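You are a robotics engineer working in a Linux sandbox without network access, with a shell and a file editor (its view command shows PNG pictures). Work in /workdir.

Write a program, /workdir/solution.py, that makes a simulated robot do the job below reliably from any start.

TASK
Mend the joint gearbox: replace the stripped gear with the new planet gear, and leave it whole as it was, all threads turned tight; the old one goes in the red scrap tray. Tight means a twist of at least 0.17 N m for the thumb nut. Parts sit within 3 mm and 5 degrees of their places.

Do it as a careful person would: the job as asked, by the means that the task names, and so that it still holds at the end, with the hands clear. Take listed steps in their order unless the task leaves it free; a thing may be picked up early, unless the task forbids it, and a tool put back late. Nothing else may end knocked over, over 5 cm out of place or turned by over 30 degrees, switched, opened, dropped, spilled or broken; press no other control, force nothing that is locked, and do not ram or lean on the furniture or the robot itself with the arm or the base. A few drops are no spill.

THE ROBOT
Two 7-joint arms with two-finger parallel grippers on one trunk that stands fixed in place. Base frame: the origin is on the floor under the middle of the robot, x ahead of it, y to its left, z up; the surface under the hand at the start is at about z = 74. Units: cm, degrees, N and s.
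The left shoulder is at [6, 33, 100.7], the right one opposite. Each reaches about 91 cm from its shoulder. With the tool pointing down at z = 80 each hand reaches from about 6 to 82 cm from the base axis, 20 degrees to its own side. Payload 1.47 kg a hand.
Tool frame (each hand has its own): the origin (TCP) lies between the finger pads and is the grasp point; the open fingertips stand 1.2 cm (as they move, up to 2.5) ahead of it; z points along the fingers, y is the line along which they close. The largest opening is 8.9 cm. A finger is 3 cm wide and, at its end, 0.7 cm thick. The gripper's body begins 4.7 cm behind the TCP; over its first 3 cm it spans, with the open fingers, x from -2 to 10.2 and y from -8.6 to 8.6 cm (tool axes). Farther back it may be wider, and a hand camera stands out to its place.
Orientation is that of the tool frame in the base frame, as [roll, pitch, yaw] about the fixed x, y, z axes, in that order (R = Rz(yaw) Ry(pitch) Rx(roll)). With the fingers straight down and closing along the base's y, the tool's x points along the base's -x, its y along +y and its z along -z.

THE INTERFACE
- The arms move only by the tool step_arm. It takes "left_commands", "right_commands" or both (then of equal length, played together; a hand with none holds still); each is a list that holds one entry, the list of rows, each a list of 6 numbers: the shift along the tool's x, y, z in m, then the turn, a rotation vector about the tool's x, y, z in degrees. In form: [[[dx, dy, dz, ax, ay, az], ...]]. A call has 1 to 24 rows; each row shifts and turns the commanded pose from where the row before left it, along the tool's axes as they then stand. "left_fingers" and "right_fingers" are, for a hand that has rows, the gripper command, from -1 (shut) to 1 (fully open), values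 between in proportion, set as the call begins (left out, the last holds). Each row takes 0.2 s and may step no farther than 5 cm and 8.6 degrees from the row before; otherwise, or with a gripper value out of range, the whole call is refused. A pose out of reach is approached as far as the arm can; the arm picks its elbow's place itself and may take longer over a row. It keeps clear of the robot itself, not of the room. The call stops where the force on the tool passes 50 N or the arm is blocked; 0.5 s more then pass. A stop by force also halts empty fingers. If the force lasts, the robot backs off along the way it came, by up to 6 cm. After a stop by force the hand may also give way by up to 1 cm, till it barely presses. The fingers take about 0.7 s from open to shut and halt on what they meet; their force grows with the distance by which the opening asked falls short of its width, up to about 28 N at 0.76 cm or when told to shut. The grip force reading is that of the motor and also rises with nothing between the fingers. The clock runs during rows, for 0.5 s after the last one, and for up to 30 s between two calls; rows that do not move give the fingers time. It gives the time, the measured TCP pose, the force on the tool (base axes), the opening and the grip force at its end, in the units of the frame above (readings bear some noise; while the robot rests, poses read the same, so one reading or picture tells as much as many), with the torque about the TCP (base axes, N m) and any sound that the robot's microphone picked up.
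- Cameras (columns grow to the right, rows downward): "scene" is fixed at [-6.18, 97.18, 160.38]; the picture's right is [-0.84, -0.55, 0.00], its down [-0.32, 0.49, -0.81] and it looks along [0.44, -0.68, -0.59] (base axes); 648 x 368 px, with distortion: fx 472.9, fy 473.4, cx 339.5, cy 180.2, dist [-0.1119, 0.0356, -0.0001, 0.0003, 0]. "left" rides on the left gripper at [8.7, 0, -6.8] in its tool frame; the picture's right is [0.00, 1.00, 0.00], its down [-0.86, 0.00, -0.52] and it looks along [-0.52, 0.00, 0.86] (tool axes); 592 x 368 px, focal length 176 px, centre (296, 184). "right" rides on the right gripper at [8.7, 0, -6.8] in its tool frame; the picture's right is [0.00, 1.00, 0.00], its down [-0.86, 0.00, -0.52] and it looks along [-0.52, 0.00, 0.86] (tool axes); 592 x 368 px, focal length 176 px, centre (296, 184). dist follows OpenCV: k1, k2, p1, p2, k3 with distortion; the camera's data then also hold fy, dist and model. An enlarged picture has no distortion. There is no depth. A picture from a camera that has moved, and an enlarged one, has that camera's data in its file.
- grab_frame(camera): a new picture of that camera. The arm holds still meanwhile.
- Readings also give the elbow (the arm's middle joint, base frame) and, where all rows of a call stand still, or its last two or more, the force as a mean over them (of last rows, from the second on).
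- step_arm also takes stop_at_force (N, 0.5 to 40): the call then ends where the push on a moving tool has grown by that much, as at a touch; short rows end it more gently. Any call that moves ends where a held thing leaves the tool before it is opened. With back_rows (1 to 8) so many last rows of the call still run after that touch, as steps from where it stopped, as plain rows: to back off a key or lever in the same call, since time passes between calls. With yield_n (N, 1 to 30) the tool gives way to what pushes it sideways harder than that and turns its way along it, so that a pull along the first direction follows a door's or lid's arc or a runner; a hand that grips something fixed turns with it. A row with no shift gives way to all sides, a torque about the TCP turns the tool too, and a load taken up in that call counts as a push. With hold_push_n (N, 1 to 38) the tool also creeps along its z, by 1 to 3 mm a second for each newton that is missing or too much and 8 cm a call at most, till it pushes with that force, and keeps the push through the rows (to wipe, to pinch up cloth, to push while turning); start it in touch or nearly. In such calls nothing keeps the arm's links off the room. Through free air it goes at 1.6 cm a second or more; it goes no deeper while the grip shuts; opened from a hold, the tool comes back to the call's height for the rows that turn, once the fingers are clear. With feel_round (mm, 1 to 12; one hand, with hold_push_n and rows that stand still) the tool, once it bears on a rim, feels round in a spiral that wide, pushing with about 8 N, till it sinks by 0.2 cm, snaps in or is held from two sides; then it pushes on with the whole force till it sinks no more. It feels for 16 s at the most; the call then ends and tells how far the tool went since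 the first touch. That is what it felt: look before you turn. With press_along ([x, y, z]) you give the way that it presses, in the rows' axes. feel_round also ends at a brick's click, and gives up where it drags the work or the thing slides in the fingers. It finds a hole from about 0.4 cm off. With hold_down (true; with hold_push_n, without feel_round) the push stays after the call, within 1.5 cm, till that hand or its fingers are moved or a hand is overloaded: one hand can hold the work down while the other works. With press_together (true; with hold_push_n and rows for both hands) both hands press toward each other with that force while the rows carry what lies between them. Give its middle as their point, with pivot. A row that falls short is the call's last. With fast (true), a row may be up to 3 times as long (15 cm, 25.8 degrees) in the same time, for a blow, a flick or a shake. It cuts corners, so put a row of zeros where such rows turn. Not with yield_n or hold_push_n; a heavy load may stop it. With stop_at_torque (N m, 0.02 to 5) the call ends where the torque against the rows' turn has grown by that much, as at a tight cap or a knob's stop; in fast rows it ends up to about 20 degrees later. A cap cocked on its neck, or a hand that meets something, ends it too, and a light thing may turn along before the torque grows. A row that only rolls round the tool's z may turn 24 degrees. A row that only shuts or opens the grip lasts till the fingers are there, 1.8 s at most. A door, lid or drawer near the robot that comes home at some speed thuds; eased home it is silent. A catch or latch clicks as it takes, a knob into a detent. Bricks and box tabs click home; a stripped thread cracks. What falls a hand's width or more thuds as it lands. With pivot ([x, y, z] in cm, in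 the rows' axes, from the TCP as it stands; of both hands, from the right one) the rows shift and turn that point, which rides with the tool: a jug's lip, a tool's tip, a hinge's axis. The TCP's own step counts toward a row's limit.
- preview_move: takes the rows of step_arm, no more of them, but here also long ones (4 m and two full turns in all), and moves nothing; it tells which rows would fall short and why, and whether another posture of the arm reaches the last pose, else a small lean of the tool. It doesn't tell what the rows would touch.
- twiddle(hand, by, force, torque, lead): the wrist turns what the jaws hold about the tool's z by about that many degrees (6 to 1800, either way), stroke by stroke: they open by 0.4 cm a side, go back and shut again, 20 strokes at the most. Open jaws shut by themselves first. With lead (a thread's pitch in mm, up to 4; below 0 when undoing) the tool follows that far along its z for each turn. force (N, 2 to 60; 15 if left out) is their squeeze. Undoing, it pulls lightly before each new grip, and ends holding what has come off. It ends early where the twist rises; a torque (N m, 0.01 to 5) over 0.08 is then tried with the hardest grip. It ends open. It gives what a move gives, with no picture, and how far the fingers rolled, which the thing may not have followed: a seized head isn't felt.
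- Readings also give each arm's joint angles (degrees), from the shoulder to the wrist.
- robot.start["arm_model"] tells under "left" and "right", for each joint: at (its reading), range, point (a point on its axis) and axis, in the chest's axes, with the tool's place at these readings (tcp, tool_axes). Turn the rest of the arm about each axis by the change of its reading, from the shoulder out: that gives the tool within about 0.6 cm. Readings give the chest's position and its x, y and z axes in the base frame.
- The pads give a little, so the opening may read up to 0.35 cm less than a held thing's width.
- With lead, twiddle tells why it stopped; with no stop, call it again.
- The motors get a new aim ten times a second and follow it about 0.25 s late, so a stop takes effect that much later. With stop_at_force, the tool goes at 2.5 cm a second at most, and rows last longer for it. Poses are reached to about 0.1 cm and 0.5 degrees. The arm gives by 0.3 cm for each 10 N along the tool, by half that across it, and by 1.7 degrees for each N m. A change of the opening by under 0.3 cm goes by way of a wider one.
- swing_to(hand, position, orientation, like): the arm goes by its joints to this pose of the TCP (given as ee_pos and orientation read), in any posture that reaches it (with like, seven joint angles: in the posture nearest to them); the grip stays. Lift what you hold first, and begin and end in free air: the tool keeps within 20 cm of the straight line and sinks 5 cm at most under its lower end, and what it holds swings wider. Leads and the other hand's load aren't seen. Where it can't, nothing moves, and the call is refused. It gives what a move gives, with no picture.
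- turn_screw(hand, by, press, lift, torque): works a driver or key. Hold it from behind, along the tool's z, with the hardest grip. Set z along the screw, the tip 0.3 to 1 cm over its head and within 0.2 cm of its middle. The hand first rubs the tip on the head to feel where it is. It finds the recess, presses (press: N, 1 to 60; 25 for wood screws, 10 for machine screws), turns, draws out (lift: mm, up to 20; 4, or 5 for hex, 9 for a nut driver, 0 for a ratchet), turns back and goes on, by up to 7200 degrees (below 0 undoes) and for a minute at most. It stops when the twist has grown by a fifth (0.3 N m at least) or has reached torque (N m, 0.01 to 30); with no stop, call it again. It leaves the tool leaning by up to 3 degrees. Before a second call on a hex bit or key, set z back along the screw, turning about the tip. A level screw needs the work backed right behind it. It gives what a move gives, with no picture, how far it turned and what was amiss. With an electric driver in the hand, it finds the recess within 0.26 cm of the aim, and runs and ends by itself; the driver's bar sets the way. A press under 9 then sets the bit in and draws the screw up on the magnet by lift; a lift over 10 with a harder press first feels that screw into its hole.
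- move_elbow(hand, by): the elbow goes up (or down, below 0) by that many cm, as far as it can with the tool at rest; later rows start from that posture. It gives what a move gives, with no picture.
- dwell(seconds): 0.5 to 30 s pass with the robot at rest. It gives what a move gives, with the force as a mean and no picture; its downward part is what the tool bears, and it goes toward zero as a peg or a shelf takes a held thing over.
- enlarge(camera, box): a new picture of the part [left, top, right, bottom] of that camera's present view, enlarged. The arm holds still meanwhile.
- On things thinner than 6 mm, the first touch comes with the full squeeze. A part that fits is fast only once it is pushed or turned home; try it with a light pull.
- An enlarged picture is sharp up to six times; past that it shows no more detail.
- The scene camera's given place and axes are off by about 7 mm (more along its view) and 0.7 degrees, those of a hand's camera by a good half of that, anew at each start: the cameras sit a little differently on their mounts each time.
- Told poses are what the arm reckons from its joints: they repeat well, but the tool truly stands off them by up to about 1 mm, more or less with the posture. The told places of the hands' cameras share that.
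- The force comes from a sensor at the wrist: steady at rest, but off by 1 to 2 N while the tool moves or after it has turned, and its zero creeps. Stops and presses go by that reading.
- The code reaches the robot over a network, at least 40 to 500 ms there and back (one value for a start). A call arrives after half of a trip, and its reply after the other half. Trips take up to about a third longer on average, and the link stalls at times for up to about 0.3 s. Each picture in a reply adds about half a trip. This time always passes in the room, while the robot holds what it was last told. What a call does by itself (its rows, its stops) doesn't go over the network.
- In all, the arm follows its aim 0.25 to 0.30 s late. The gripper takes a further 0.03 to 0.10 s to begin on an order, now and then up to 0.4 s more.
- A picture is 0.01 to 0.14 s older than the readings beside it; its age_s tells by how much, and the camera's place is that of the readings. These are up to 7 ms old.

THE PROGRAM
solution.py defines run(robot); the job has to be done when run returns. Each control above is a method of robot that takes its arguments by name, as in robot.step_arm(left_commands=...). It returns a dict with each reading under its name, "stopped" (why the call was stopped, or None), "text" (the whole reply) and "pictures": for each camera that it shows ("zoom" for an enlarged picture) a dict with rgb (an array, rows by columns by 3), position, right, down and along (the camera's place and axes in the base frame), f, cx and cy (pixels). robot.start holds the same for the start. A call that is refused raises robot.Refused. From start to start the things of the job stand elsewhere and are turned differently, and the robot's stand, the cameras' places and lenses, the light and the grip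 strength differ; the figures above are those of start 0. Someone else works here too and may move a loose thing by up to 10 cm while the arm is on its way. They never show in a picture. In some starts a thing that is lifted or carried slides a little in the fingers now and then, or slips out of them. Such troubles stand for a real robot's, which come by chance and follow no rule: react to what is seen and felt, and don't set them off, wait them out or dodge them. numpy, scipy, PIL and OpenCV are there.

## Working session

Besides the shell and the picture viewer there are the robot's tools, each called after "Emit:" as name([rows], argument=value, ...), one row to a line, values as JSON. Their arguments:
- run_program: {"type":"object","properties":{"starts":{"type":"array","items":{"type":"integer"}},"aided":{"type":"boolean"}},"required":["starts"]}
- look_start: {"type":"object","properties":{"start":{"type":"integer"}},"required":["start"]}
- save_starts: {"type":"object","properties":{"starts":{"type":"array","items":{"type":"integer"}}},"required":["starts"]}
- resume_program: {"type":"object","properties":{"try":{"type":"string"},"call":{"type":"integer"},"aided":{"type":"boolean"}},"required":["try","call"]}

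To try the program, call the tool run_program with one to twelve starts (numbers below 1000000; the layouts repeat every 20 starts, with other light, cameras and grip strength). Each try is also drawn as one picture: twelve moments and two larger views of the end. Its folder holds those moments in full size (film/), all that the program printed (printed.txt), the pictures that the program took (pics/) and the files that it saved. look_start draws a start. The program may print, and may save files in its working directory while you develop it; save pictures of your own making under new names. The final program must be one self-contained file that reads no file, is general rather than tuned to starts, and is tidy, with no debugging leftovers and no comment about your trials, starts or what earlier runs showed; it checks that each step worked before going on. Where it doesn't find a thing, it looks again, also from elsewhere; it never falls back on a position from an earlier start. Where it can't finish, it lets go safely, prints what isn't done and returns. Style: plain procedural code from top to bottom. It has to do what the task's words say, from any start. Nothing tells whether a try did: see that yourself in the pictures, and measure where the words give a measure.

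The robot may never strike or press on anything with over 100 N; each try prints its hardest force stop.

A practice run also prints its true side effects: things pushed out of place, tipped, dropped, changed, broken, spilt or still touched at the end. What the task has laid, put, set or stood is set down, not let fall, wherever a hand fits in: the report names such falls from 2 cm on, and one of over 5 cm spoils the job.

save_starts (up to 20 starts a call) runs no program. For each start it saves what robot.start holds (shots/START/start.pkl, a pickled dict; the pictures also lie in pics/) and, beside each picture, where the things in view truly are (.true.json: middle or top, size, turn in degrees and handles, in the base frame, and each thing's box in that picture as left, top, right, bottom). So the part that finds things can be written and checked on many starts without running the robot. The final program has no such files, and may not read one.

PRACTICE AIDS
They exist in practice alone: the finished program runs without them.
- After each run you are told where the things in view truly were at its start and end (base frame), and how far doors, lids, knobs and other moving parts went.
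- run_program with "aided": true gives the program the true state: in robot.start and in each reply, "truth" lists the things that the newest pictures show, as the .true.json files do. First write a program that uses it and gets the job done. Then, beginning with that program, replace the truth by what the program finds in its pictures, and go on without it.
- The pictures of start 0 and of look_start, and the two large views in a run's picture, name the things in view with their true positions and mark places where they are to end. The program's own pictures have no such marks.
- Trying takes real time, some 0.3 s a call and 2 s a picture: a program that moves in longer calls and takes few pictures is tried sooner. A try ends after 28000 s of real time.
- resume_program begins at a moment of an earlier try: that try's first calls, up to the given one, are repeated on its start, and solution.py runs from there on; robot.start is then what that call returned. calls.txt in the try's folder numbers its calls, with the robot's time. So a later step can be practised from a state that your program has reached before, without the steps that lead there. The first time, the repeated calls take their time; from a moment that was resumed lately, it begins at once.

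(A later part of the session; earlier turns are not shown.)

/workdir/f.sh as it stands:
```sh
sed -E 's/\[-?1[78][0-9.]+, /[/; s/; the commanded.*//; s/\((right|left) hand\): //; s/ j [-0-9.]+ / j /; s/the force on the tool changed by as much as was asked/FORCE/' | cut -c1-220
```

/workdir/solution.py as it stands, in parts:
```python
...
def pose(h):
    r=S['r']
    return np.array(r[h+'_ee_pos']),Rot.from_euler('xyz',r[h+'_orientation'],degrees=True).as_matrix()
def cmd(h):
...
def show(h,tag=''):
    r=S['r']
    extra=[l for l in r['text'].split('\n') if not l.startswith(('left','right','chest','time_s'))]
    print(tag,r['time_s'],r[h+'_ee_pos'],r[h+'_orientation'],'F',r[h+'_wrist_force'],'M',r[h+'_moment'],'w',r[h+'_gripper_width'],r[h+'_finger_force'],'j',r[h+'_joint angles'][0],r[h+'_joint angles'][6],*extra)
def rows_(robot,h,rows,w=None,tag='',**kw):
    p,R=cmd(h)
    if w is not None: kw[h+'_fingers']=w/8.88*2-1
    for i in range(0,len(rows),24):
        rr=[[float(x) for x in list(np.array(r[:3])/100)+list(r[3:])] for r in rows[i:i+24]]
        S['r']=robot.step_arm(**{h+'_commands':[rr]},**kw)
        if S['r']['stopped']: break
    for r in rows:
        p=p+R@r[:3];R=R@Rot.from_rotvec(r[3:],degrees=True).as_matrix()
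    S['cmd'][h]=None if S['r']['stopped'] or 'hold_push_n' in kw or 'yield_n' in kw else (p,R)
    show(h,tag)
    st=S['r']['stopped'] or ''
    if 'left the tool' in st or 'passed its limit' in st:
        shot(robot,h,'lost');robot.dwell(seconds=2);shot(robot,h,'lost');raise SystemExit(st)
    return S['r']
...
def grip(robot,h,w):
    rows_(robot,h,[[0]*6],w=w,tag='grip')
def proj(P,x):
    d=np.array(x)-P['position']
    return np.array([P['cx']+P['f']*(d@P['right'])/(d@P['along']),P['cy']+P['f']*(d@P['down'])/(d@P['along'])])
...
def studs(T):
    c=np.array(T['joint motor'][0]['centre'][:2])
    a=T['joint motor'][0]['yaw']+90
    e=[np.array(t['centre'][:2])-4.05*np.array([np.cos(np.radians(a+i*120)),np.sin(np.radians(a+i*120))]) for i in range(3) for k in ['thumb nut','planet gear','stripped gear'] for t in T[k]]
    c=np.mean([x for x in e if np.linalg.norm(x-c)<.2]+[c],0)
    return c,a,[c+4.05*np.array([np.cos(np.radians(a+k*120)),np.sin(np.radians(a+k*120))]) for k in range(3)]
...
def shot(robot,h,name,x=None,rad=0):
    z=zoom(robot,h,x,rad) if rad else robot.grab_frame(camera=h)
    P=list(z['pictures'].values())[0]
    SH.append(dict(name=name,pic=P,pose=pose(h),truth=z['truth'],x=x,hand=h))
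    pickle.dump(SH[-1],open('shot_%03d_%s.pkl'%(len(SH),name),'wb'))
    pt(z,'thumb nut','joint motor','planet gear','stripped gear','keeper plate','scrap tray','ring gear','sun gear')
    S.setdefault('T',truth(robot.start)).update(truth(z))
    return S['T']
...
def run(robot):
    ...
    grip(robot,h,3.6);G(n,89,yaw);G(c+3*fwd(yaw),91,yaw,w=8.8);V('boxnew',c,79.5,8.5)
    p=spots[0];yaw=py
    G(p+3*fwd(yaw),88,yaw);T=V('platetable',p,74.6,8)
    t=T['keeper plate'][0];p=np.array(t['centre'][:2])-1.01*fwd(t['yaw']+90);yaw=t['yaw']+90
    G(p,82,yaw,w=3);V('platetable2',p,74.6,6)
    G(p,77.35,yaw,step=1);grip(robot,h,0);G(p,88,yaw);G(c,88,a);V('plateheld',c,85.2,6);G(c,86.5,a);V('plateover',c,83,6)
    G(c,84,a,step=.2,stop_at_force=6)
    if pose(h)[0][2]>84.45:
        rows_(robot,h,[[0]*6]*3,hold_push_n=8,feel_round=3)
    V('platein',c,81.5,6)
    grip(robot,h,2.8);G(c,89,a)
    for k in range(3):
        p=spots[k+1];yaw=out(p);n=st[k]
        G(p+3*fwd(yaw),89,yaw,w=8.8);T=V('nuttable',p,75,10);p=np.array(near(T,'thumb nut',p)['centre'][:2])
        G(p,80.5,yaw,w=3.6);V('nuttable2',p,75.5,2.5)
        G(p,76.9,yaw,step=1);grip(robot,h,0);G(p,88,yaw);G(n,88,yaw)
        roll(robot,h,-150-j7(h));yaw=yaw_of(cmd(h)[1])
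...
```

```bash
cd /workdir/dev && cat > main.py <<'E'
"""Replace the stripped planet gear of the joint gearbox.

The three thumb nuts and the keeper plate are taken off and set on the table,
the stripped gear goes into the scrap tray, the new gear onto its pin, and the
plate and the nuts go back on. Everything is found with the hand cameras.
Lengths are in cm and angles in degrees, in the base frame unless noted.
"""
from types import SimpleNamespace

import cv2
import numpy as np
from numpy.linalg import norm
from scipy import ndimage, optimize
from scipy.spatial.distance import cdist
from scipy.spatial.transform import Rotation

TABLE = 74.0
TRAY_FLOOR, TRAY_RIM = TABLE + 0.4, TABLE + 3.0
BOX_FLOOR = TABLE + 4.3             # the gears rest on it
CLEAR = BOX_FLOOR + 6.3             # whatever is higher passes over the gearbox
CARRIER = 4.05                      # from the gearbox's axis to each stud
RING_TEETH, GEAR_TEETH = 42, 15
PITCH, THREAD = 0.125, 0.81         # a nut's travel in one turn, and in all
STROKE = 300                        # the wrist's roll between two grips
TORQUE = 0.26                       # N m; 0.17 is asked for
SEATED = 0.2                        # a part this close over its seat is home
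OPEN = 8.88
REACH = 67.0                        # level distance from a shoulder, tool down
SHOULDER = {"left": np.array([6, 33, 0.0]), "right": np.array([6, -33, 0.0])}
REST = {"left": np.array([32, 44, 110.0]), "right": np.array([32, -44, 110.0])}
LOOKOUTS = [(38, -6, 113), (32, 8, 108), (34, -24, 108), (48, -4, 108)]
TRIES = 6
UP, LEVEL, STILL = np.array([0, 0, 1.0]), np.eye(3), np.zeros(6)
BLUENESS, REDNESS = np.float32([-1, 0, 1]), np.float32([1, -1, 0])

now = SimpleNamespace()             # what is known of the robot and the work


class Trouble(Exception):
    """A step went wrong and has to be begun again."""


# ---------------------------------------------------------------- geometry

def turn(vector):
    return Rotation.from_rotvec(vector, degrees=True).as_matrix()


def heading(angle):
    a = np.radians(angle)
    return np.stack([np.cos(a), np.sin(a), np.zeros_like(a)], -1)


def bearing(vector):
    return np.degrees(np.arctan2(vector[1], vector[0]))


def wrap(angle, period=360):
    return (angle + period / 2) % period - period / 2


def apart(a, b):
    """Level distance."""
    return norm((a - b)[..., :2], axis=-1)


def at_height(point, z):
    return np.array([point[0], point[1], z], float)


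def tilt(rot):
    """How far a part's axis leans from upright."""
    return np.degrees(np.arccos(np.clip(rot[2, 2], -1, 1)))


def down(yaw, lean=0):
    """The tool pointing down with its camera facing along yaw; lean lifts the camera."""
    return turn(yaw * UP) @ np.diag([-1.0, 1, -1]) @ turn([0, lean, 0])


def yaw_and_lean(rot):
    """Split a tool orientation into its yaw and the rotation vector that leans it."""
    axis = np.cross(-UP, rot[:, 2])
    lean = axis / max(norm(axis), 1e-9) * np.degrees(np.arctan2(norm(axis), -rot[2, 2]))
    return bearing(-(turn(-lean) @ rot)[:, 0]), lean


def grid(centre, half, cell):
    steps = np.arange(-half, half + cell / 2, cell)
    x, y = np.meshgrid(steps, steps, indexing="ij")
    return centre + np.stack([x, y, 0 * x], -1)


# ------------------------------------------------------------------ shapes
# An outline has a row for each edge point: x, y, z, the outward normal, and
# the height at which the edge shows instead when its wall faces the camera.
# A solid is a list of point clouds, one for each convex piece.
# A part's origin is the middle of its underside.

def circle(radius, z, count, at=(0, 0), hole=False):
    out = heading(np.arange(count) * 360 / count)
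    return np.column_stack([radius * out + [*at, z], -out if hole else out, np.full(count, z)])


def segment(a, b, z, foot, count):
    a, b = np.array(a), np.array(b)
    dx, dy = (b - a) / norm(b - a)
    return np.array([[*(a + (b - a) * (i + 0.5) / count), z, -dy, dx, 0, foot] for i in range(count)])


def star(pieces, arms):
    """Mirror half an arm's outline and repeat it round the axis."""
    half = np.vstack(pieces)
    arm = np.vstack([half, half * [1, -1, 1, 1, -1, 1, 1]])
    turns = turn(np.outer(np.arange(arms) * 360 / arms, UP))
    return np.vstack([np.column_stack([arm[:, :3] @ r, arm[:, 3:6] @ r, arm[:, 6]]) for r in turns])


def shifted(outline, by):
    return outline + [*by, 0, 0, 0, by[2]]


def drum(radius, low, high, at=(0, 0)):
    return np.vstack([circle(radius, z, 16, at[:2])[:, :3] for z in (low, high)])


STUDS = CARRIER * heading(np.array([0.0, 120, 240]))
RING = circle(7.49, 1.14, 120)
STUD_TOP = circle(0.3, 4.1, 24)
HUB = np.vstack([circle(0.635, 2.6, 48, hole=True), circle(1.085, 2.57, 48)])
TEETH = star([segment((2.0, 0.24), (2.25, 0.2), 1.0, 0.2, 1),
              segment((2.25, 0.2), (2.5, 0.07), 1.0, 0.2, 2)], GEAR_TEETH)

# seat: height over the gearbox's floor; grip, width: the TCP's height and the
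# opening when the part is held upright; period: the turn that leaves it alike.
NUT = dict(
    outline=np.vstack([circle(0.455, 1.8, 40, hole=True), circle(1.157, 1.8, 47)]),
    solid=[drum(1.2, 0.5, 1.8), drum(0.8, 0, 0.5)],
    tint=None, radius=1.2, height=1.8, area=4.5, seat=3.2, grip=2.9, width=2.4, period=None)
GEAR = dict(
    outline=HUB,
    solid=[drum(2.3, 0.1, 1.1), drum(1.1, 1.1, 2.6)],
    tint=None, radius=2.5, height=2.6, area=15, seat=0.0, grip=3.95, width=2.2, period=24)
PLATE = dict(
    outline=star([segment((1.1, 1.19), (CARRIER, 1.07), 0.58, 0.58, 8),
                  circle(1.07, 0.58, 32, (CARRIER, 0))[1:9],
                  circle(0.48, 0.58, 20, (CARRIER, 0), hole=True)[1:10]], 3),
    solid=[np.vstack([drum(1.15, 0, 0.6, s * stud) for s in (0, 0.5, 1)]) for stud in STUDS]
    + [drum(0.8, 0.6, 1.9)],
    tint=REDNESS, radius=5.2, height=1.9, area=30, seat=2.6, grip=3.35, width=1.6, period=120)
SUN_SOLID = [drum(2.05, 0.1, 1.2), drum(1.0, 1.2, 2.6)]


def new_part(name, kind, colour, stud):
    return SimpleNamespace(**kind, name=name, colour=colour, stud=stud,
                           pos=None, rot=LEVEL, mounted=False)


def stud_yaw(stud):
    return now.box_yaw + 120 * stud


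def seat_of(part):
    offset = 0 if part.stud is None else CARRIER * heading(stud_yaw(part.stud))
    return now.box + offset + part.seat * UP


def middle_of(part):
    return part.pos + part.rot[:, 2] * part.height / 2


def in_tray(point):
    return bool(np.all(abs((point - now.tray) @ now.tray_rot)[:2] < now.tray_half))


def known_things(but):
    """Colour and convex pieces of all things whose places are known, lowest first."""
    rim = grid(np.zeros(3), 1, 0.1).reshape(-1, 3)
    rim = rim[abs(rim).max(1) > 0.99] * [*now.tray_half, 0]
    things = [("red", [np.vstack([rim - 0.4 * UP, rim + 2.6 * UP])], now.tray, now.tray_rot),
              ("gold", SUN_SOLID, now.box, LEVEL)]
    things += [("cream", GEAR["solid"], now.box + CARRIER * heading(stud_yaw(k)), LEVEL)
               for k in range(3) if k != now.old.stud]
    things += [(p.colour, p.solid, p.pos, p.rot) for p in now.parts if p is not but and p.pos is not None]
    things.sort(key=lambda thing: thing[2][2])
    return [(colour, [pos + piece @ rot.T for piece in solid]) for colour, solid, pos, rot in things]


# ---------------------------------------------------------------- pictures

def with_mount(view, mount):
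    """The view with its camera shifted and turned along the camera's own axes."""
    return {**view, "eye": view["eye"] + view["axes"] @ mount[:3], "axes": view["axes"] @ turn(mount[3:])}


def as_view(picture):
    view = dict(image=picture["rgb"] * now.balance[now.hand], eye=np.array(picture["position"]),
                axes=np.column_stack([picture[axis] for axis in ("right", "down", "along")]),
                f=picture["f"], centre=np.array([picture["cx"], picture["cy"]]))
    return with_mount(view, now.mount.get(now.hand, STILL))


def project(view, points):
    local = (points - view["eye"]) @ view["axes"]
    return view["centre"] + view["f"] * local[..., :2] / np.maximum(local[..., 2:], 0.1)


def sample(view, points, image=None):
    """What the picture (or a mask of it) shows at a 2-D array of points; NaN outside."""
    uv = project(view, points).astype(np.float32)
    image = view["image"] if image is None else image.astype(np.float32)
    return cv2.remap(image, uv[..., 0], uv[..., 1], cv2.INTER_LINEAR, borderValue=(np.nan,) * 3)


def wide_view():
    """The working hand's whole picture; notes where its camera sits on the tool."""
    view = as_view(now.robot.grab_frame(camera=now.hand)["pictures"][now.hand])
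    pos, rot = tool_pose()
    now.camera = {**view, "eye": (view["eye"] - pos) @ rot, "axes": rot.T @ view["axes"]}
    return view


def close_view(point, radius):
    """An enlarged picture of what lies within radius of a point."""
    pos, rot = tool_pose()
    camera, local = now.camera, (point - pos) @ rot
    size = np.array(camera["image"].shape[1::-1])
    depth = max((local - camera["eye"]) @ camera["axes"][:, 2], 1)
    half = size * min(radius * camera["f"] / depth / size[1], 0.45)
    middle = np.clip(project(camera, local), half, size - half)
    box = [int(v) for v in (*(middle - half), *(middle + half))]
    return as_view(now.robot.enlarge(camera=now.hand, box=box)["pictures"]["zoom"])


def colour_mask(view, colour):
    smooth = cv2.GaussianBlur(view["image"], (0, 0), 1.0) / 255
    h, s, v = cv2.split(cv2.cvtColor(smooth, cv2.COLOR_RGB2HSV))
    warm = (h > 20) & (h < 80)
    return {"blue": (h > 200) & (h < 235) & (s > 0.3) & (v > 0.15),
            "red": ((h > 345) | (h < 14)) & (s > 0.45) & (v > 0.1),
            "gold": warm & ((s > 0.56) & (v > 0.06) | (s > 0.22) & (v > 0.85)),
            "brown": warm & (h < 50) & (s > 0.28) & (s < 0.56) & (v > 0.08) & (v < 0.85),
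            "cream": warm & (s > 0.07) & (s < 0.24) & (v > 0.25),
            "glare": v > 0.9,
            "grey": s < 0.13}[colour]


def share(view, colour, points):
    """The share of the points that show the colour."""
    return np.nan_to_num(sample(view, points[None], colour_mask(view, colour))).mean()


def silhouette(view, pieces, shape):
    mask = np.zeros(shape, np.uint8)
    for piece in pieces:
        corners = np.clip(project(view, piece) * 16, -1e5, 1e5).astype(np.int32)
        cv2.fillConvexPoly(mask, cv2.convexHull(corners), 1, shift=4)
    return mask


# ------------------------------------------------------- matching outlines

def visible_edges(view, outline, pos, rot):
    points, normals = outline[:, :3].copy(), outline[:, 3:6]
    wall_seen = (((view["eye"] - pos) @ rot - points) * normals).sum(1) > 0
    points[wall_seen, 2] = outline[wall_seen, 6]
    return points, normals


def contrast(inner, outer, tint):
    """The step in one tint, or in any colour if tint is None."""
    return np.nan_to_num(norm(inner - outer, axis=-1) if tint is None else (inner - outer) @ tint)


def search(view, outline, places, gap, yaws=(0,), tint=None):
    """Of the places and yaws, the pose at which the outline lies best on edges."""
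    places, results = np.reshape(places, (-1, 1, 3)), []
    for yaw in yaws:
        rot = turn(yaw * UP)
        points, normals = visible_edges(view, outline, places.mean((0, 1)), rot)
        points, out = places + points @ rot.T, gap * normals @ rot.T
        across, along = (contrast(sample(view, points - d), sample(view, points + d), tint)
                         for d in (out, np.cross(out, UP)))
        score = ((across - abs(along)) / (abs(across) + abs(along) + 30)).mean(1)
        results.append((score.max(), places[score.argmax(), 0], rot))
    return max(results, key=lambda result: result[0])


def edge_hits(view, outline, pos, rot, reach, tint):
    """For outline points with an edge within reach: point, normal and the edge's camera ray."""
    points, normals = visible_edges(view, outline, pos, rot)
    step = norm(pos - view["eye"]) / view["f"] / 2
    count = int(reach / step) + 6
    offsets = np.arange(-count, count + 1) * step
    lines = pos + (points[:, None] + offsets[:, None] * normals[:, None]) @ rot.T
    profile = ndimage.gaussian_filter1d(sample(view, lines), 2, axis=1)
    slope = contrast(profile[:, :-2], profile[:, 2:], tint)
    before, here, after, offsets = slope[:, :-2], slope[:, 1:-1], slope[:, 2:], offsets[2:-2]
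    peak = (here >= before) & (here > after) & (before > 0) & (after > 0) & (here > 1.5)
    best = np.arange(len(points)), np.argmax(peak * here / (1 + (2 * offsets / reach) ** 2), 1)
    exact = offsets + step / 2 * (after - before) / np.maximum(2 * here - before - after, 1e-6)
    rays = (pos + (points + exact[best][:, None] * normals) @ rot.T - view["eye"]) @ view["axes"]
    return points[peak[best]], normals[peak[best]], rays[peak[best]]


def misfit(view, hits, pos, rot):
    """How far outside the outline each edge lies."""
    points, normals, rays = hits
    eye, rays = (view["eye"] - pos) @ rot, rays @ view["axes"].T @ rot
    seen = eye + rays * ((points[:, 2] - eye[2]) / rays[:, 2])[:, None]
    return ((seen - points) * normals).sum(1)


def fit(view, outline, pos, rot, spread, reach, tint=None):
    """Refine a pose whose x, y, z and yaw may be off by spread.

    Returns the pose and the share of the outline that then lies on edges.
    """
    def pose(x):
        return pos + x[:3] * spread[:3], turn(x[3] * spread[3] * UP) @ rot

    def errors(x, hits):
        return np.r_[misfit(view, hits, *pose(x)) / noise, x]

    noise, x = max(0.025, 0.7 * norm(pos - view["eye"]) / view["f"]), np.zeros(4)
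    for narrow, loss in ((1, "soft_l1"), (0.5, "cauchy"), (0.3, "cauchy"), (0, "cauchy")):
        hits = edge_hits(view, outline, *pose(x), max(narrow * reach, 2 * noise), tint)
        x = optimize.least_squares(errors, x, loss=loss, args=(hits,)).x
    return *pose(x), np.sum(abs(misfit(view, hits, *pose(x))) < 1.5 * noise) / len(outline)


def shows_colour(view, part, pos):
    """Whether the top of the part, standing at pos, has the part's colour."""
    face = pos + circle(0.36 * part.width, part.height, 24)[:, :3]
    return share(view, part.colour, face) + share(view, "glare", face) > 0.5


def match_part(view, part, places, spread, yaws):
    """The pose of the part if it stands upright at one of the places, else None."""
    gap = 0.06 if part.tint is None else 0.2
    score, pos, rot = search(view, part.outline, places, gap, yaws, part.tint)
    pos, rot, quality = fit(view, part.outline, pos, rot, spread, 2 * gap, part.tint)
    return (pos, rot) if score > 0.15 and quality > 0.55 and shows_colour(view, part, pos) else None


def match_ring(view, near, half):
    """The gearbox's place as told by its blue ring, or None."""
    _, pos, _ = search(view, RING, grid(near, half, 0.2), 0.2, tint=BLUENESS)
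    pos, _, quality = fit(view, RING, pos, LEVEL, (5, 5, 0, 0), 0.3, BLUENESS)
    return pos if quality > 0.3 and share(view, "blue", pos + RING[:, :3] * 0.95) > 0.3 else None


# ------------------------------------------------------------------ moving

def reading(name):
    return np.array(now.reply[f"{now.hand}_{name}"], float)


def tool_pose():
    return reading("ee_pos"), Rotation.from_euler("xyz", reading("orientation"), degrees=True).as_matrix()


def wrist_angle():
    return reading("joint angles")[6]


def follow_held():
    """Move the held part's pose along with the tool; notice if the part is gone."""
    part, (pos, rot) = now.held, tool_pose()
    part.pos, part.rot = pos + rot @ now.grip[0], rot @ now.grip[1]
    if reading("gripper_width") < 0.3:
        now.held = None
        raise Trouble(f"the {part.name} slipped out of the fingers")


def play(rows, width=None, **options):
    """Run rows (cm and degrees, tool axes). True if a stop that was asked for ended them."""
    if width is not None:
        options[f"{now.hand}_fingers"] = float(min(width / OPEN, 1) * 2 - 1)
    for first in range(0, len(rows), 24):
        batch = np.array(rows[first:first + 24], float)
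        options[f"{now.hand}_commands"] = [(batch / [100, 100, 100, 1, 1, 1]).tolist()]
        now.reply = now.robot.step_arm(**options)
        for row in batch:
            now.aim = now.aim[0] + now.aim[1] @ row[:3], now.aim[1] @ turn(row[3:])
        stop = now.reply["stopped"]
        if stop or "hold_push_n" in options:
            now.aim = tool_pose()
        if now.held:
            follow_held()
        if stop and "left the tool" in stop:
            return False
        if stop and "as was asked" not in stop and "torque grew" not in stop and "feel_round" not in options:
            raise Trouble(stop)
        if stop:
            return True
    return False


def move(pos, rot, step=4.0, may_unwind=False, **options):
    """Go straight to a pose. True if a touch ended the move before it."""
    shoulder = SHOULDER[now.hand]
    for _ in range(3):
        start, frame = now.aim
        (yaw, lean), (end_yaw, end_lean) = yaw_and_lean(frame), yaw_and_lean(rot)
        swing = wrap(end_yaw - yaw)
        wrist = wrist_angle() + bearing(pos - shoulder) - bearing(start - shoulder) - swing
        if may_unwind and abs(wrist) > 180:
            swing += 360 * np.sign(wrist)
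        count = int(max(norm(pos - start) / step, (abs(swing) + norm(end_lean - lean)) / 8)) + 1
        rows = []
        for done in np.arange(1, count + 1) / count:
            after = turn(lean + done * (end_lean - lean)) @ down(yaw + done * swing)
            twist = Rotation.from_matrix(frame.T @ after).as_rotvec(degrees=True)
            rows.append(np.r_[(pos - start) @ frame / count, twist])
            frame = after
        if play(rows + [STILL], **options):
            return True
        if norm(tool_pose()[0] - pos) < 0.3 and norm(tool_pose()[1] - rot) < 0.06:
            return False
        now.aim = tool_pose()
    raise Trouble("the arm does not get to its pose")


def roll(angle, along_thread=False, width=None, **options):
    """Turn about the tool's axis, clockwise above 0; new fingers are set first."""
    count = int(abs(angle) / 23.9) + 1
    row = [0, 0, along_thread * PITCH * angle / 360 / count, 0, 0, angle / count]
    return play([STILL] * (0 if width is None else 3) + [row] * count, width, **options)


def hang(rot):
    """How far the fingers, or what they hold, reach below the TCP."""
    points = np.array([[-1.2, 0, 2.5], [1.2, 0, 2.5]])
    if now.held:
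        points = np.vstack([points, now.grip[0] + np.vstack(now.held.solid) @ now.grip[1].T])
    return -(points @ rot[2]).min()


def rise():
    """Straight up, till the hand and its load would pass over the gearbox."""
    pos, rot = now.aim
    if pos[2] < CLEAR + hang(rot) - 0.3:
        if move(at_height(pos, CLEAR + hang(rot)), rot, 0.5, stop_at_force=15):
            raise Trouble("the hand caught on something on its way up")


def travel(pos, rot, width=None):
    """Go to a pose, or to over it if it is low, passing above everything."""
    rise()
    pos = at_height(pos, max(pos[2], CLEAR + hang(rot)))
    move(pos, rot, 2.0 if now.held else 4.0, may_unwind=True, width=width)


def lower(pos, rot, beyond, force):
    """Down to a pose, and gently on by up to beyond, till a touch. Returns the height over the pose."""
    if not move(pos + 0.7 * UP, rot, 0.4, stop_at_force=6):
        move(pos - beyond * UP, rot, 0.15, stop_at_force=force)
    return tool_pose()[0][2] - pos[2]


def in_reach(pos):
    """The nearest point at the same height that the working hand reaches."""
    shoulder = at_height(SHOULDER[now.hand], pos[2])
    most = np.sqrt(REACH ** 2 - max(pos[2] - 78, 0) ** 2)
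    return shoulder + (pos - shoulder) * np.clip(apart(pos, shoulder), 20, most) / apart(pos, shoulder)


# ------------------------------------------------------- room for the hand

def obstacles(but):
    """What the hand has to keep off, as columns: x, y, top, radius."""
    rim = now.box + circle(6.9, 1.2, 36)[:, :3]
    corners = at_height(now.box, TABLE + 1.2) + 9.2 * heading(now.box_yaw + np.arange(45.0, 360, 90))
    groups = [(now.box[None], 8), (rim, 0.9), (corners, 2), (now.clutter, 1),
              (now.box + 4.1 * UP + CARRIER * heading(stud_yaw(np.arange(3.0))), 0.6)]
    groups += [(np.vstack(pieces), 0.1) for _, pieces in known_things(but)]
    return np.vstack([np.column_stack([tops, np.full(len(tops), radius)]) for tops, radius in groups])


def hand_points(width):
    """Points of the hand in the tool frame, each with the room it should have."""
    layers = [(2.5, 0.75), (1.6, 0.75), (0.7, 1.4), (-1.5, 3.0)]
    fingers = [(x, side * (width / 2 + y), z, 0.4) for z, thick in layers for y in (0, thick)
               for side in (-1, 1) for x in (-1.3, -0.65, 0, 0.65, 1.3)]
    body = [(x, y, z, 2.0) for z, back in ((-4.7, -2), (-9, -4.5), (-16, -5), (-24, -6))
            for x in np.linspace(back, 10.2, 6) for y in np.linspace(-8, 8, 7)]
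    return np.array(fingers + body)


def roomiest(options, but=None):
    """Of the options (position, orientation, opening, cost), the best for room, reach and turning."""
    columns, yaw = obstacles(but), yaw_and_lean(now.aim[1])[0]

    def cost(option):
        pos, rot, width, extra = option
        hand = hand_points(width)
        points, near = pos + hand[:, :3] @ rot.T, columns[apart(columns[:, :3], pos) < 30]
        gaps = np.maximum(cdist(points[:, :2], near[:, :2]) - near[:, 3], points[:, 2:] - near[:, 2])
        crowding = max((1 - gaps.min(1, initial=9) / hand[:, 3]).max(), 0)
        return extra + crowding + norm(in_reach(pos) - pos) / 4 + abs(wrap(yaw_and_lean(rot)[0] - yaw)) / 1500

    return min(options, key=cost)[:3]


def look_from_above(point, height, radius):
    """A close view with the camera that high, nearly straight over the point."""
    options = [(point + (8.7 - 0.22 * height) * heading(yaw) + (height - 6.8) * UP, down(yaw), OPEN, 0)
               for yaw in yaw_and_lean(now.aim[1])[0] + np.arange(0.0, 360, 30)]
    pos, rot, _ = roomiest(options, now.held)
    travel(in_reach(pos), rot)
    return close_view(point, radius)


def free_spots(part):
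    """Some places on the bare table for the part, each with its cost."""
    free = now.bare & (apart(now.map, now.box) > 11.5)
    for other in now.parts:
        if other is not part and other.pos is not None:
            free &= apart(now.map, other.pos) > other.radius + 0.5
    room = 0.5 * ndimage.distance_transform_edt(free) - part.radius
    to_edge = 0.5 * ndimage.distance_transform_edt(now.table) - part.radius
    stretch = apart(now.map, SHOULDER[now.hand])
    cost = apart(now.map, part.pos) + 8 * np.maximum(3.5 - room, 0) + 1.5 * np.maximum(10 - to_edge, 0)
    cost += sum(np.maximum(apart(now.map, shoulder) - 60, 0) for shoulder in SHOULDER.values())
    cost[(room < 0.5) | (stretch < 27) | (stretch > 60)] = np.inf
    spots = []
    while len(spots) < 12 and np.isfinite(cost.min()):
        best = np.unravel_index(cost.argmin(), cost.shape)
        spots.append((now.map[best], cost[best] / 60))
        cost[apart(now.map, now.map[best]) < 5] = np.inf
    if not spots:
        raise Trouble(f"there is no room on the table for the {part.name}")
    return spots


# ------------------------------------------- the table, the tray, the gearbox

def map_table(view):
    """Note where the table is, where it is bare, and how high other things on it may stand."""
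    light = np.nan_to_num(sample(view, now.map, cv2.GaussianBlur(view["image"].max(2), (0, 0), 1.0)))
    grey = sample(view, now.map, colour_mask(view, "grey")) > 0.5
    light /= np.percentile(light[grey & (apart(now.map, now.box) < 25)], 65)
    plain = grey & (light > 0.62) & (light < 1.3) & (ndimage.morphological_gradient(light, 3) < 0.13)
    dark, _ = ndimage.label(ndimage.binary_opening(light < 0.5, np.ones((5, 5))))
    floor = np.isin(dark, dark[0]) & (dark > 0)
    near_edge = int(np.percentile(floor.sum(0), 30)) + 8
    floor[near_edge:] = np.maximum.accumulate(floor[near_edge:])      # the wall is as grey as the table
    now.table = ~np.maximum.accumulate(floor[::-1])[::-1]
    now.bare = plain & now.table
    other = now.table & ~plain & (apart(now.map, now.box) > 12) & (apart(now.map, now.tray) > 9)
    depth = 0.5 * ndimage.distance_transform_edt(ndimage.binary_closing(other, iterations=2))
    now.clutter = (now.map + np.minimum(2 * depth, 27)[..., None] * UP)[::3, ::3][depth[::3, ::3] > 0]


def spot_box(view):
    """Roughly where the blue ring is, or None."""
    places = now.map + (BOX_FLOOR - TABLE) * UP
    blue = np.nan_to_num(sample(view, places + 1.2 * UP, colour_mask(view, "blue")))
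    radius = norm(grid(np.zeros(3), 9.5, 0.5), axis=-1)
    band, beside = abs(radius - 6.9) < 0.5, abs(abs(radius - 6.9) - 2) < 0.5
    score = cv2.filter2D(blue, -1, band / band.sum() - beside / beside.sum())
    return places.reshape(-1, 3)[score.argmax()] if score.max() > 0.45 else None


def spot_tray(view):
    """Note the tray's place if the view shows all of it."""
    places = grid(at_height(now.map.mean((0, 1)), TRAY_RIM), 45, 0.25)
    red = ndimage.binary_fill_holes(sample(view, places, colour_mask(view, "red")) > 0.5)
    blobs, count = ndimage.label(ndimage.binary_opening(red, norm(grid(np.zeros(3), 2, 0.25), axis=-1) <= 2))
    for label in range(1, count + 1):
        centre, size, yaw = cv2.minAreaRect(places[blobs == label][:, :2].astype(np.float32))
        if 8.5 < min(size) < 12.5 and 10.5 < max(size) < 15:
            now.tray, now.tray_rot = at_height(centre, TRAY_FLOOR), turn(yaw * UP)
            now.tray_half = np.array([5.8, 4.8] if size[0] > size[1] else [4.8, 5.8])
            return True
    return False


def lookouts():
    """Whole pictures of the table from one high place after another."""
    for place in LOOKOUTS:
        travel(in_reach(np.array(place, float)), down(0), None if now.held else OPEN)
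        yield wide_view()


def survey():
    """Find the gearbox and the tray from high up, and map the table."""
    box, tray_seen = None, False
    for view in lookouts():
        tray_seen = spot_tray(view) or tray_seen
        if box is None:
            box, overview = spot_box(view), view
        if box is not None and tray_seen:
            break
    if box is None or now.tray is None:
        raise Trouble("the gearbox or the scrap tray is not to be seen")
    if now.box is None or apart(box, now.box) > 1.2:
        now.box = box
    if not now.held:
        map_table(overview)


def carrier_outline():
    """The tops of the three studs, or of the nuts that cover them."""
    return np.vstack([shifted(nut.outline, stud + (nut.pos[2] - BOX_FLOOR) * UP) if nut.mounted
                      else shifted(STUD_TOP, stud) for nut, stud in zip(now.nuts, STUDS)])


def place_box(pos, yaw):
    """Note the gearbox's pose; the parts on it go along."""
    now.box, now.box_yaw = pos, yaw
    for part in now.parts:
        if part.mounted:
            part.pos, part.rot = at_height(seat_of(part), part.pos[2]), turn(yaw * UP)


def carrier_yaw(view, centre):
    """Which way the studs stand, whatever is on them."""
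    stack = np.vstack([STUD_TOP, HUB[::2], shifted(NUT["outline"][::2], NUT["seat"] * UP)])
    outline = np.vstack([shifted(stack, stud) for stud in STUDS] + [shifted(PLATE["outline"], PLATE["seat"] * UP)])
    _, _, rot = search(view, outline, grid(centre, 0.07, 0.07), 0.07, now.box_yaw + np.arange(-60, 60))
    return bearing(rot[:, 0])


def view_ring():
    """Look down on the gearbox, wherever it now is. Returns the view and the ring's place."""
    for _ in range(3):
        view = look_from_above(now.box + UP, 20, 10)
        centre = match_ring(view, now.box, 2.4)
        if centre is not None:
            return view, centre
        survey()
    raise Trouble("the gearbox's ring is not to be made out")


def locate_box():
    """Measure the gearbox's pose. Returns the view."""
    view, centre = view_ring()
    pos, rot, _ = fit(view, carrier_outline(), centre, turn(carrier_yaw(view, centre) * UP), (0.05, 0.05, 0, 1), 0.12)
    place_box(pos, bearing(rot[:, 0]))
    return view


def box_in_place():
    """Whether the ring, seen from where the hand is, still lies where it was measured."""
    centre = match_ring(close_view(now.box, 10), now.box, 0.6)
    return centre is not None and apart(centre, now.box) < 0.25


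def calibrate():
    """Work out how the hand's camera truly sits, from views all round the gearbox's ring."""
    _, centre = view_ring()
    first = yaw_and_lean(now.aim[1])[0] + wrist_angle() - 140 * np.sign(wrist_angle())
    way, seen = np.sign(wrist_angle()), []
    for swing, ahead, aside, height in ((0, 3, 0, 22), (0, 4, 4, 13), (90, 4, -4, 13), (135, 1, 0, 11),
                                        (180, 4, 0, 13), (180, 0, 0, 20), (270, 1, 0, 11)):
        yaw = first + way * swing
        travel(in_reach(centre + ahead * heading(yaw) + aside * heading(yaw + 90) + height * UP), down(yaw))
        view = close_view(centre + UP, 10)
        pos = match_ring(view, centre, 2.4)
        if pos is None:
            raise Trouble("the gearbox's ring was lost from sight")
        seen.append((view, edge_hits(view, RING, pos, LEVEL, 0.5, BLUENESS)))

    def errors(x):
        return np.concatenate([misfit(with_mount(view, x[:6]), hits, at_height(x[6:], BOX_FLOOR), LEVEL)
                               for view, hits in seen])

    best = optimize.least_squares(errors, np.r_[STILL, centre[:2]], loss="soft_l1", f_scale=0.02)
    if np.percentile(abs(best.fun), 90) > 0.07:
        raise Trouble("the views of the gearbox do not agree")
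    now.mount[now.hand], now.box = best.x[:6], at_height(best.x[6:], BOX_FLOOR)


def rest(hand):
    """Take a hand out of the way."""
    if hand != now.hand:
        now.hand = hand
        now.aim = tool_pose()
    rise()
    if now.aim[0][2] < 100:
        move(in_reach(at_height(now.aim[0], 100)), now.aim[1])
    travel(REST[hand], down(0))


def stretch_to(hand, points):
    return max(apart(point, SHOULDER[hand]) for point in points)


def switch_to(hand):
    """Rest the other hand and balance this one's colours on the grey table."""
    rest("left" if hand == "right" else "right")
    now.hand = hand
    now.aim = tool_pose()
    view = next(lookouts())
    colours = sample(view, grid(at_height(LOOKOUTS[0], TABLE), 18, 0.5)).reshape(-1, 3)
    colours = colours[colours.min(1) > 50]
    now.balance[hand] = now.balance[hand] * np.median(colours.mean(1, keepdims=True) / colours, 0)


def use_hand_for(*points):
    """Go on with a calibrated hand that reaches the points; the present one if it does so with ease."""
    best = min(SHOULDER, key=lambda hand: stretch_to(hand, points))
    if stretch_to(now.hand, points) > max(REACH - 3, stretch_to(best, points)):
        switch_to(best)
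    if now.hand not in now.mount:
        calibrate()


# ------------------------------------------------------------ finding parts

def evidence(view, part):
    """Per pixel: 1 for the part's colour where no known thing explains it, -1 where the part is not."""
    coloured = colour_mask(view, part.colour)
    explained, hidden = np.zeros_like(coloured), np.zeros_like(coloured)
    margin = np.ones((2 * int(0.25 * view["f"] / (view["eye"][2] - BOX_FLOOR)) + 3,) * 2, np.uint8)
    for colour, pieces in known_things(part):
        mask = silhouette(view, pieces, coloured.shape)
        if colour == part.colour:
            explained |= cv2.dilate(mask, margin) > 0
        else:
            explained &= cv2.erode(mask, margin) == 0
            hidden |= mask > 0
    return np.where(coloured, np.where(explained, 0, 1), np.where(hidden, -0.5, -1)).astype(np.float32)


def sightings(view, part):
    """Places of blobs that have the part's colour and about its size."""
    blobs = cv2.morphologyEx((evidence(view, part) > 0).astype(np.uint8), cv2.MORPH_OPEN, np.ones((3, 3)))
    _, _, stats, centres = cv2.connectedComponentsWithStats(blobs)
    found = []
    for pixels, centre in zip(stats[1:, cv2.CC_STAT_AREA], centres[1:]):
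        ray = view["axes"] @ [*(centre - view["centre"]) / view["f"], 1]
        high, low = ((z + 1 - view["eye"][2]) / min(ray[2], -0.01) for z in (BOX_FLOOR + 1, TABLE))
        depth = high if apart(view["eye"] + high * ray, now.box) < 8.5 else low
        place = view["eye"] + depth * ray
        size = pixels * (depth / view["f"]) ** 2 / norm(ray) / part.area
        around = now.bare[abs(apart(now.map, place) - part.radius - 2) < 1]
        if 0.25 < size < 2.2 and (apart(place, now.box) < 12 or in_tray(place) or around.sum() > 0.3 * around.size):
            off = 0 if part.pos is None else apart(place, part.pos)
            found.append((abs(np.log(size)) + off / 10, place))
    return [place for _, place in sorted(found, key=lambda item: item[0])][:3]


def upright_grasps(part, pos, rot):
    yaws = yaw_and_lean(now.aim[1])[0] - bearing(rot[:, 0]) + np.arange(0.0, 360, 15)
    return [(pos + part.grip * rot[:, 2], rot @ down(yaw), part.width + 1.2, 0) for yaw in yaws]


def stands_near(part, place):
    """Look from over a place; note the part's pose if it stands upright there."""
    place = at_height(place, TRAY_FLOOR if in_tray(place) else TABLE)
    pos, rot, _ = roomiest(upright_grasps(part, place, LEVEL), part)
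    travel(in_reach(pos), rot, OPEN)
    view = close_view(place + UP, part.radius + 2.5)
    cell, yaws = (0.07, [0]) if part.tint is None else (0.2, bearing(part.rot[:, 0]) + np.arange(-60, 60, 5))
    pose = match_part(view, part, grid(place, 1.8, cell), (1, 1, 0, 10), yaws)
    if pose:
        part.pos, part.rot = pose
    if pose and part is now.new:
        _, _, rot = search(view, TEETH, part.pos, 0.06, range(part.period))
        _, part.rot, quality = fit(view, TEETH, part.pos, rot, (0, 0, 0, 5), 0.1)
        return quality > 0.4
    return pose is not None


def lies_near(part, place):
    """Look from four sides; note the part's pose, however it lies, if its silhouettes are there."""
    yaw, seen = np.clip(bearing(place - SHOULDER[now.hand]), -40, 40), []
    for ahead, aside in ((2, 10), (5, 0), (2, -10), (-4, 0)):
        pos = place + ahead * heading(yaw) + aside * heading(yaw + 90)
        travel(in_reach(at_height(pos, max(place[2] + 11, CLEAR + 4))), down(yaw), OPEN)
        view = close_view(place, 1.5 * part.radius + 3)
        weights = cv2.resize(evidence(view, part), None, fx=0.5, fy=0.5, interpolation=cv2.INTER_AREA)
        seen.append(({**view, "f": view["f"] / 2, "centre": view["centre"] / 2 - 0.25}, weights))
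    points = np.vstack(part.solid)

    def origin(middle, rot):
        pos = middle - rot[:, 2] * part.height / 2
        least = TABLE - (points @ rot[2]).min()
        alone = apart(pos, now.box) > 11 + part.radius and apart(pos, now.tray) > 8 + part.radius
        return at_height(pos, least if alone else max(pos[2], least))

    def overlap(middle, rot):
        pos = origin(middle, rot)
        masks = [silhouette(view, [pos + piece @ rot.T for piece in part.solid], w.shape) for view, w in seen]
        areas = [cv2.countNonZero(mask) for mask in masks]
        return sum(cv2.mean(w, mask)[0] * area for (_, w), mask, area in zip(seen, masks, areas)), sum(areas)

    def climb(middle, rot, sizes):
        score = overlap(middle, rot)
        for size in sizes:
            trial = middle + now.random.normal(0, 0.3 * size, 3), turn(now.random.normal(0, 15 * size, 3)) @ rot
            result = overlap(*trial)
            if result > score:
                score, (middle, rot) = result, trial
        return score, middle, rot

    space = np.vstack([grid(place + z * UP, part.radius + 2, 0.25) for z in np.arange(-3, 4, 0.25)])
    votes = sum(np.nan_to_num(sample(view, space, cv2.GaussianBlur(w, (0, 0), 10)), nan=-1) for view, w in seen)
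    middle = space[votes > votes.max() - 0.3].mean(0)
    starts = [turn(spin * UP) @ turn([0, lean, 0]) for lean in (0, 60, 120, 180) for spin in range(0, 360, 72)]
    rough = sorted((climb(middle, rot, np.geomspace(1.5, 0.3, 150)) for rot in starts), key=lambda r: r[0])
    fine = [climb(middle, rot, np.geomspace(0.6, 0.05, 400)) for _, middle, rot in rough[-5:]]
    (score, area), middle, rot = max(fine, key=lambda r: r[0])
    if score > 0.35 * area:
        part.pos, part.rot = origin(middle, rot), rot
    return score > 0.35 * area


def search_views():
    yield locate_box()
    survey()
    yield from lookouts()


def find(part):
    """Find a loose part and note its pose. True if it stands upright on the table or in the tray."""
    part.mounted = False
    if part.pos is not None and apart(part.pos, now.box) > 9:
        use_hand_for(part.pos)
        if stands_near(part, part.pos):
            return True
    for view in lookouts() if part.pos is None else search_views():
        for place in sightings(view, part):
            use_hand_for(place)
            if apart(place, now.box) > 9 and stands_near(part, place):
                return True
            if lies_near(part, place):
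                return tilt(part.rot) < 20 and part.pos[2] < TABLE + 1 and stands_near(part, part.pos)
    raise Trouble(f"the {part.name} is not to be found")


def over_seat(part):
    """How high the part sits over its seat in the gearbox; None if it is not on there."""
    seat = seat_of(part)
    rot = roomiest(upright_grasps(part, seat, LEVEL), part)[1]
    travel(at_height(seat, CLEAR + 4) - 2 * rot[:, 0], rot, OPEN)
    view = close_view(seat + 1.5 * UP, part.radius + 1.5)
    places = seat + np.outer(np.arange(-0.2, 2, 0.05), UP)
    pose = match_part(view, part, places, (0.01, 0.01, 1, 1), [now.box_yaw])
    part.mounted = pose is not None
    if part.mounted:
        part.pos, part.rot = pose
    return part.pos[2] - seat[2] if part.mounted else None


# ----------------------------------------------------------- handling parts

def righting_lean(grip_rot):
    """The lean of the tool that brings a part, so held, nearest to upright."""
    return min(range(0, 61, 5), key=lambda lean: max(tilt(down(0, lean) @ grip_rot), 8) + lean / 4)


def odd_grasps(part):
    """Ways to take a part that lies anyhow; cheaper where it can then be stood up."""
    axis, leaning = part.rot[:, 2], tilt(part.rot)
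    if leaning < 25:
        return upright_grasps(part, part.pos, part.rot)
    across = heading(bearing(axis) + 90 + np.arange(0.0, 180, 30 if leaning > 165 else 180))
    if part is now.plate:
        holds = [(1.4 * UP, across[0], part.width)] if leaning < 70 else []
        holds += [(0.85 * stud, part.rot @ np.cross(UP, stud) / CARRIER, 2.2) for stud in STUDS]
    elif part.period:
        holds = [(0.6 * UP, line, 2 * part.radius) for line in across]
    else:
        holds = [(1.15 * UP, line, part.width) for line in across] + [(0.9 * UP, axis, part.height)]
    options = []
    for centre, line, width in holds:
        for closing in (line, -line) if abs(line[2]) < 0.45 else ():
            back = np.cross(UP, closing) / norm(closing[:2])
            for lean in (-25, 0, 25):
                rot = np.column_stack([back, closing, np.cross(back, closing)]) @ turn([0, lean, 0])
                left = tilt(down(0, righting_lean(rot.T @ part.rot)) @ rot.T @ part.rot)
                for depth in (0.8, 0.4, 0.0, -0.3) if line is axis else (0.8, 0.4):
                    pos = part.pos + part.rot @ centre - (2.5 - depth) * rot[:, 2]
                    pos[2] = max(pos[2], TABLE + 0.15 + hang(rot))
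                    options.append((pos, rot, width + 0.9, left / 400 - depth / 4 + 0.15 * now.random.random()))
    return options


def close_on(part, width):
    play([STILL], width=0)
    if abs(reading("gripper_width") - width) > 0.45:
        raise Trouble(f"the fingers did not close on the {part.name}")


def note_held(part):
    pos, rot = tool_pose()
    now.held, now.grip, part.mounted = part, ((part.pos - pos) @ rot, rot.T @ part.rot), False


def reach_for(part, pos, rot, width):
    travel(pos, rot, width)
    if move(pos, rot, 0.4, stop_at_force=6) and tool_pose()[0][2] > pos[2] + 0.3:
        raise Trouble(f"the fingers met something on their way to the {part.name}")


def pick(part):
    pos, rot, width = roomiest(odd_grasps(part), part)
    reach_for(part, pos, rot, width)
    close_on(part, width - 1.1)
    note_held(part)


def arm_gets_to(pos, rot):
    start, frame = now.aim
    row = np.r_[(pos - start) @ frame / 100, Rotation.from_matrix(frame.T @ rot).as_rotvec(degrees=True)]
    reply = now.robot.preview_move(**{f"{now.hand}_commands": [[row.tolist()]]})
    return not reply.get(f"{now.hand} hand would fall short")


def setting_poses(spots, lean):
    """Tool poses that rest the held part on one of the spots."""
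    middle, options = now.grip[0] + now.grip[1][:, 2] * now.held.height / 2, []
    for spot, cost in spots:
        outward = spot - SHOULDER[now.hand]
        if lean > 20:                                   # the fingers have to point away from the shoulder
            yaws = bearing(-outward) + np.arange(-60, 61, 20)
            cost += max(45 - norm(outward[:2]), 0) / 10
        else:
            yaws = yaw_and_lean(now.aim[1])[0] + np.arange(0, 360, 30)
        for rot in (down(yaw, lean) for yaw in yaws):
            pos = at_height(spot - rot @ middle, spot[2] + hang(rot))
            options.append((pos, rot, reading("gripper_width") + 1.4, cost))
    return options


def release():
    now.held = None
    play([STILL], width=reading("gripper_width") + 1.2)
    rise()


def lower_onto(pos, rot):
    """Bring the held part down till it bears on what is under it."""
    travel(pos, rot)
    if not -0.7 < lower(pos, rot, 1.0, 3) < 1.3:
        raise Trouble(f"the {now.held.name} did not come to rest where it should")


def set_down():
    """Stand the held part on a free place of the table, as upright as the grip allows."""
    rise()
    pos, rot, _ = roomiest(setting_poses(free_spots(now.held), righting_lean(now.grip[1])), now.held)
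    lower_onto(pos, rot)
    release()


def held_pose():
    """The pose in which the camera sees the held part, upright in the fingers."""
    part = now.held
    view = close_view(middle_of(part), part.radius + 1.3)
    places = np.stack([grid(part.pos + z * UP, 0.24, 0.06) for z in np.arange(-1.2, 0.4, 0.1)])
    pose = match_part(view, part, places, (0.3, 0.3, 1, 0 if part.tint is None else 5), [bearing(part.rot[:, 0])])
    if pose is None:
        raise Trouble(f"the {part.name} does not sit straight in the fingers")
    return view, *pose


def fetch(part):
    """Take a loose part upright; first stand it up, or bring it nearer, if need be."""
    for _ in range(TRIES):
        if find(part):
            hand = now.hand
            use_hand_for(part.pos, seat_of(part))
            if stretch_to(now.hand, (part.pos, seat_of(part))) < REACH:
                if hand == now.hand or stands_near(part, part.pos):
                    break
                continue
        use_hand_for(part.pos)
        pick(part)
        set_down()
    else:
        raise Trouble(f"the {part.name} does not stay upright")
    floor = part.pos[2]
    pick(part)
    # The part still stands at a known height, which tells how far off the range judged from its size is.
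    view, pos, part.rot = held_pose()
    now.range_scale = (floor + part.outline[0, 2] - view["eye"][2]) / (pos[2] + part.outline[0, 2] - view["eye"][2])
    measure_grip(view, pos, part.rot)


def measure_grip(view, pos, rot):
    part = now.held
    face = part.outline[0, 2] * UP
    part.pos, part.rot = view["eye"] + now.range_scale * (pos + face - view["eye"]) - face, rot
    note_held(part)


def let_go():
    """After trouble: set down what is held, open the fingers and get clear."""
    for _ in range(3):
        try:
            now.aim = tool_pose()
            return set_down() if now.held else release()
        except (Trouble, now.robot.Refused) as trouble:
            print(f"While letting go: {trouble}.")


# ----------------------------------------------------------------- threads

def unscrew(nut, height):
    """Turn the nut off its stud; ends holding it."""
    pos = at_height(seat_of(nut), nut.pos[2] + nut.grip - 0.05)
    travel(pos, now.aim[1], nut.width + 1)
    roll(STROKE / 2 - wrist_angle())
    reach_for(nut, pos, now.aim[1], nut.width + 1)
    for _ in range(14):
        close_on(nut, nut.width)
        roll(-STROKE, along_thread=True)
        height += PITCH * STROKE / 360
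        if height > THREAD - 0.05:
            slack = reading("wrist_force")[2]
            play([[0, 0, -0.2, 0, 0, 0], STILL])
            if abs(reading("wrist_force")[2] - slack) < 1.5:
                nut.pos = tool_pose()[0] - nut.grip * UP
                return note_held(nut)
            play([[0, 0, 0.2, 0, 0, 0]])
        roll(STROKE, width=nut.width + 1)
    raise Trouble(f"the {nut.name} does not come off")


def screw_on(nut):
    """Run the held nut, which touches its stud, most of the way down the thread."""
    now.held = None
    for _ in range(int(THREAD / PITCH * 360 / STROKE)):
        if roll(STROKE, along_thread=True, stop_at_torque=0.2):
            break
        roll(-STROKE, width=nut.width + 1)
        close_on(nut, nut.width)


def tighten(nut):
    """Turn the nut between the fingers till it takes the torque."""
    for _ in range(3):
        now.reply = now.robot.twiddle(hand=now.hand, by=540, force=15, torque=TORQUE, lead=10 * PITCH)
        now.aim = tool_pose()
        if "rose to the torque" in now.reply["text"]:
            return
    raise Trouble(f"the {nut.name} does not get tight")


# ------------------------------------------------------------------- steps

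def get_ready():
    """Find the gearbox, calibrate a hand on it and see which gear is the stripped one."""
    switch_to("right")
    survey()
    use_hand_for(*(now.box + STUDS), *(now.box - STUDS))
    for part in (*now.nuts, now.plate):
        part.pos, part.mounted = seat_of(part), True
    view = locate_box()
    face = circle(1.6, 1.2, 36)[:, :3]
    brown = [share(view, "brown", now.box + CARRIER * heading(stud_yaw(k)) + face) for k in range(3)]
    if max(brown) < 0.1 + 2 * sorted(brown)[1]:
        raise Trouble("the stripped gear cannot be told from the others")
    now.old.stud = now.new.stud = int(np.argmax(brown))
    now.old.pos, now.old.mounted = seat_of(now.old), True


def take(part):
    """Take hold of a part, on its seat or wherever else it lies."""
    if apart(part.pos, seat_of(part)) < 3:
        use_hand_for(seat_of(part))
        locate_box()
        height = over_seat(part)
        if height is not None:
            return unscrew(part, height) if part.period is None else pick(part)
    find(part)
    pick(part)


def take_off(part):
    """Take a nut or the plate off the gearbox and set it on the table."""
    if apart(part.pos, now.box) < 12 or not find(part):
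        survey()
        take(part)
        set_down()
        find(part)
    if apart(part.pos, now.box) < 9 + part.radius:
        raise Trouble(f"the {part.name} is still on the gearbox")


def view_tray():
    """Look down on the tray, wherever it now is."""
    for _ in range(2):
        view = look_from_above(now.tray, 26, 13)
        if spot_tray(view):
            return view
        survey()
    raise Trouble("the scrap tray is not to be made out")


def lies_in_tray(gear):
    use_hand_for(now.tray)
    return any(in_tray(place) for place in sightings(view_tray(), gear))


def scrap(gear):
    """Lay the stripped gear in the scrap tray, unless it is there."""
    survey()
    if not gear.mounted and any(in_tray(place) for place in sightings(close_view(now.tray, 12), gear)):
        return
    while min(stretch_to(hand, (gear.pos, now.tray)) for hand in SHOULDER) > REACH and gear.mounted:
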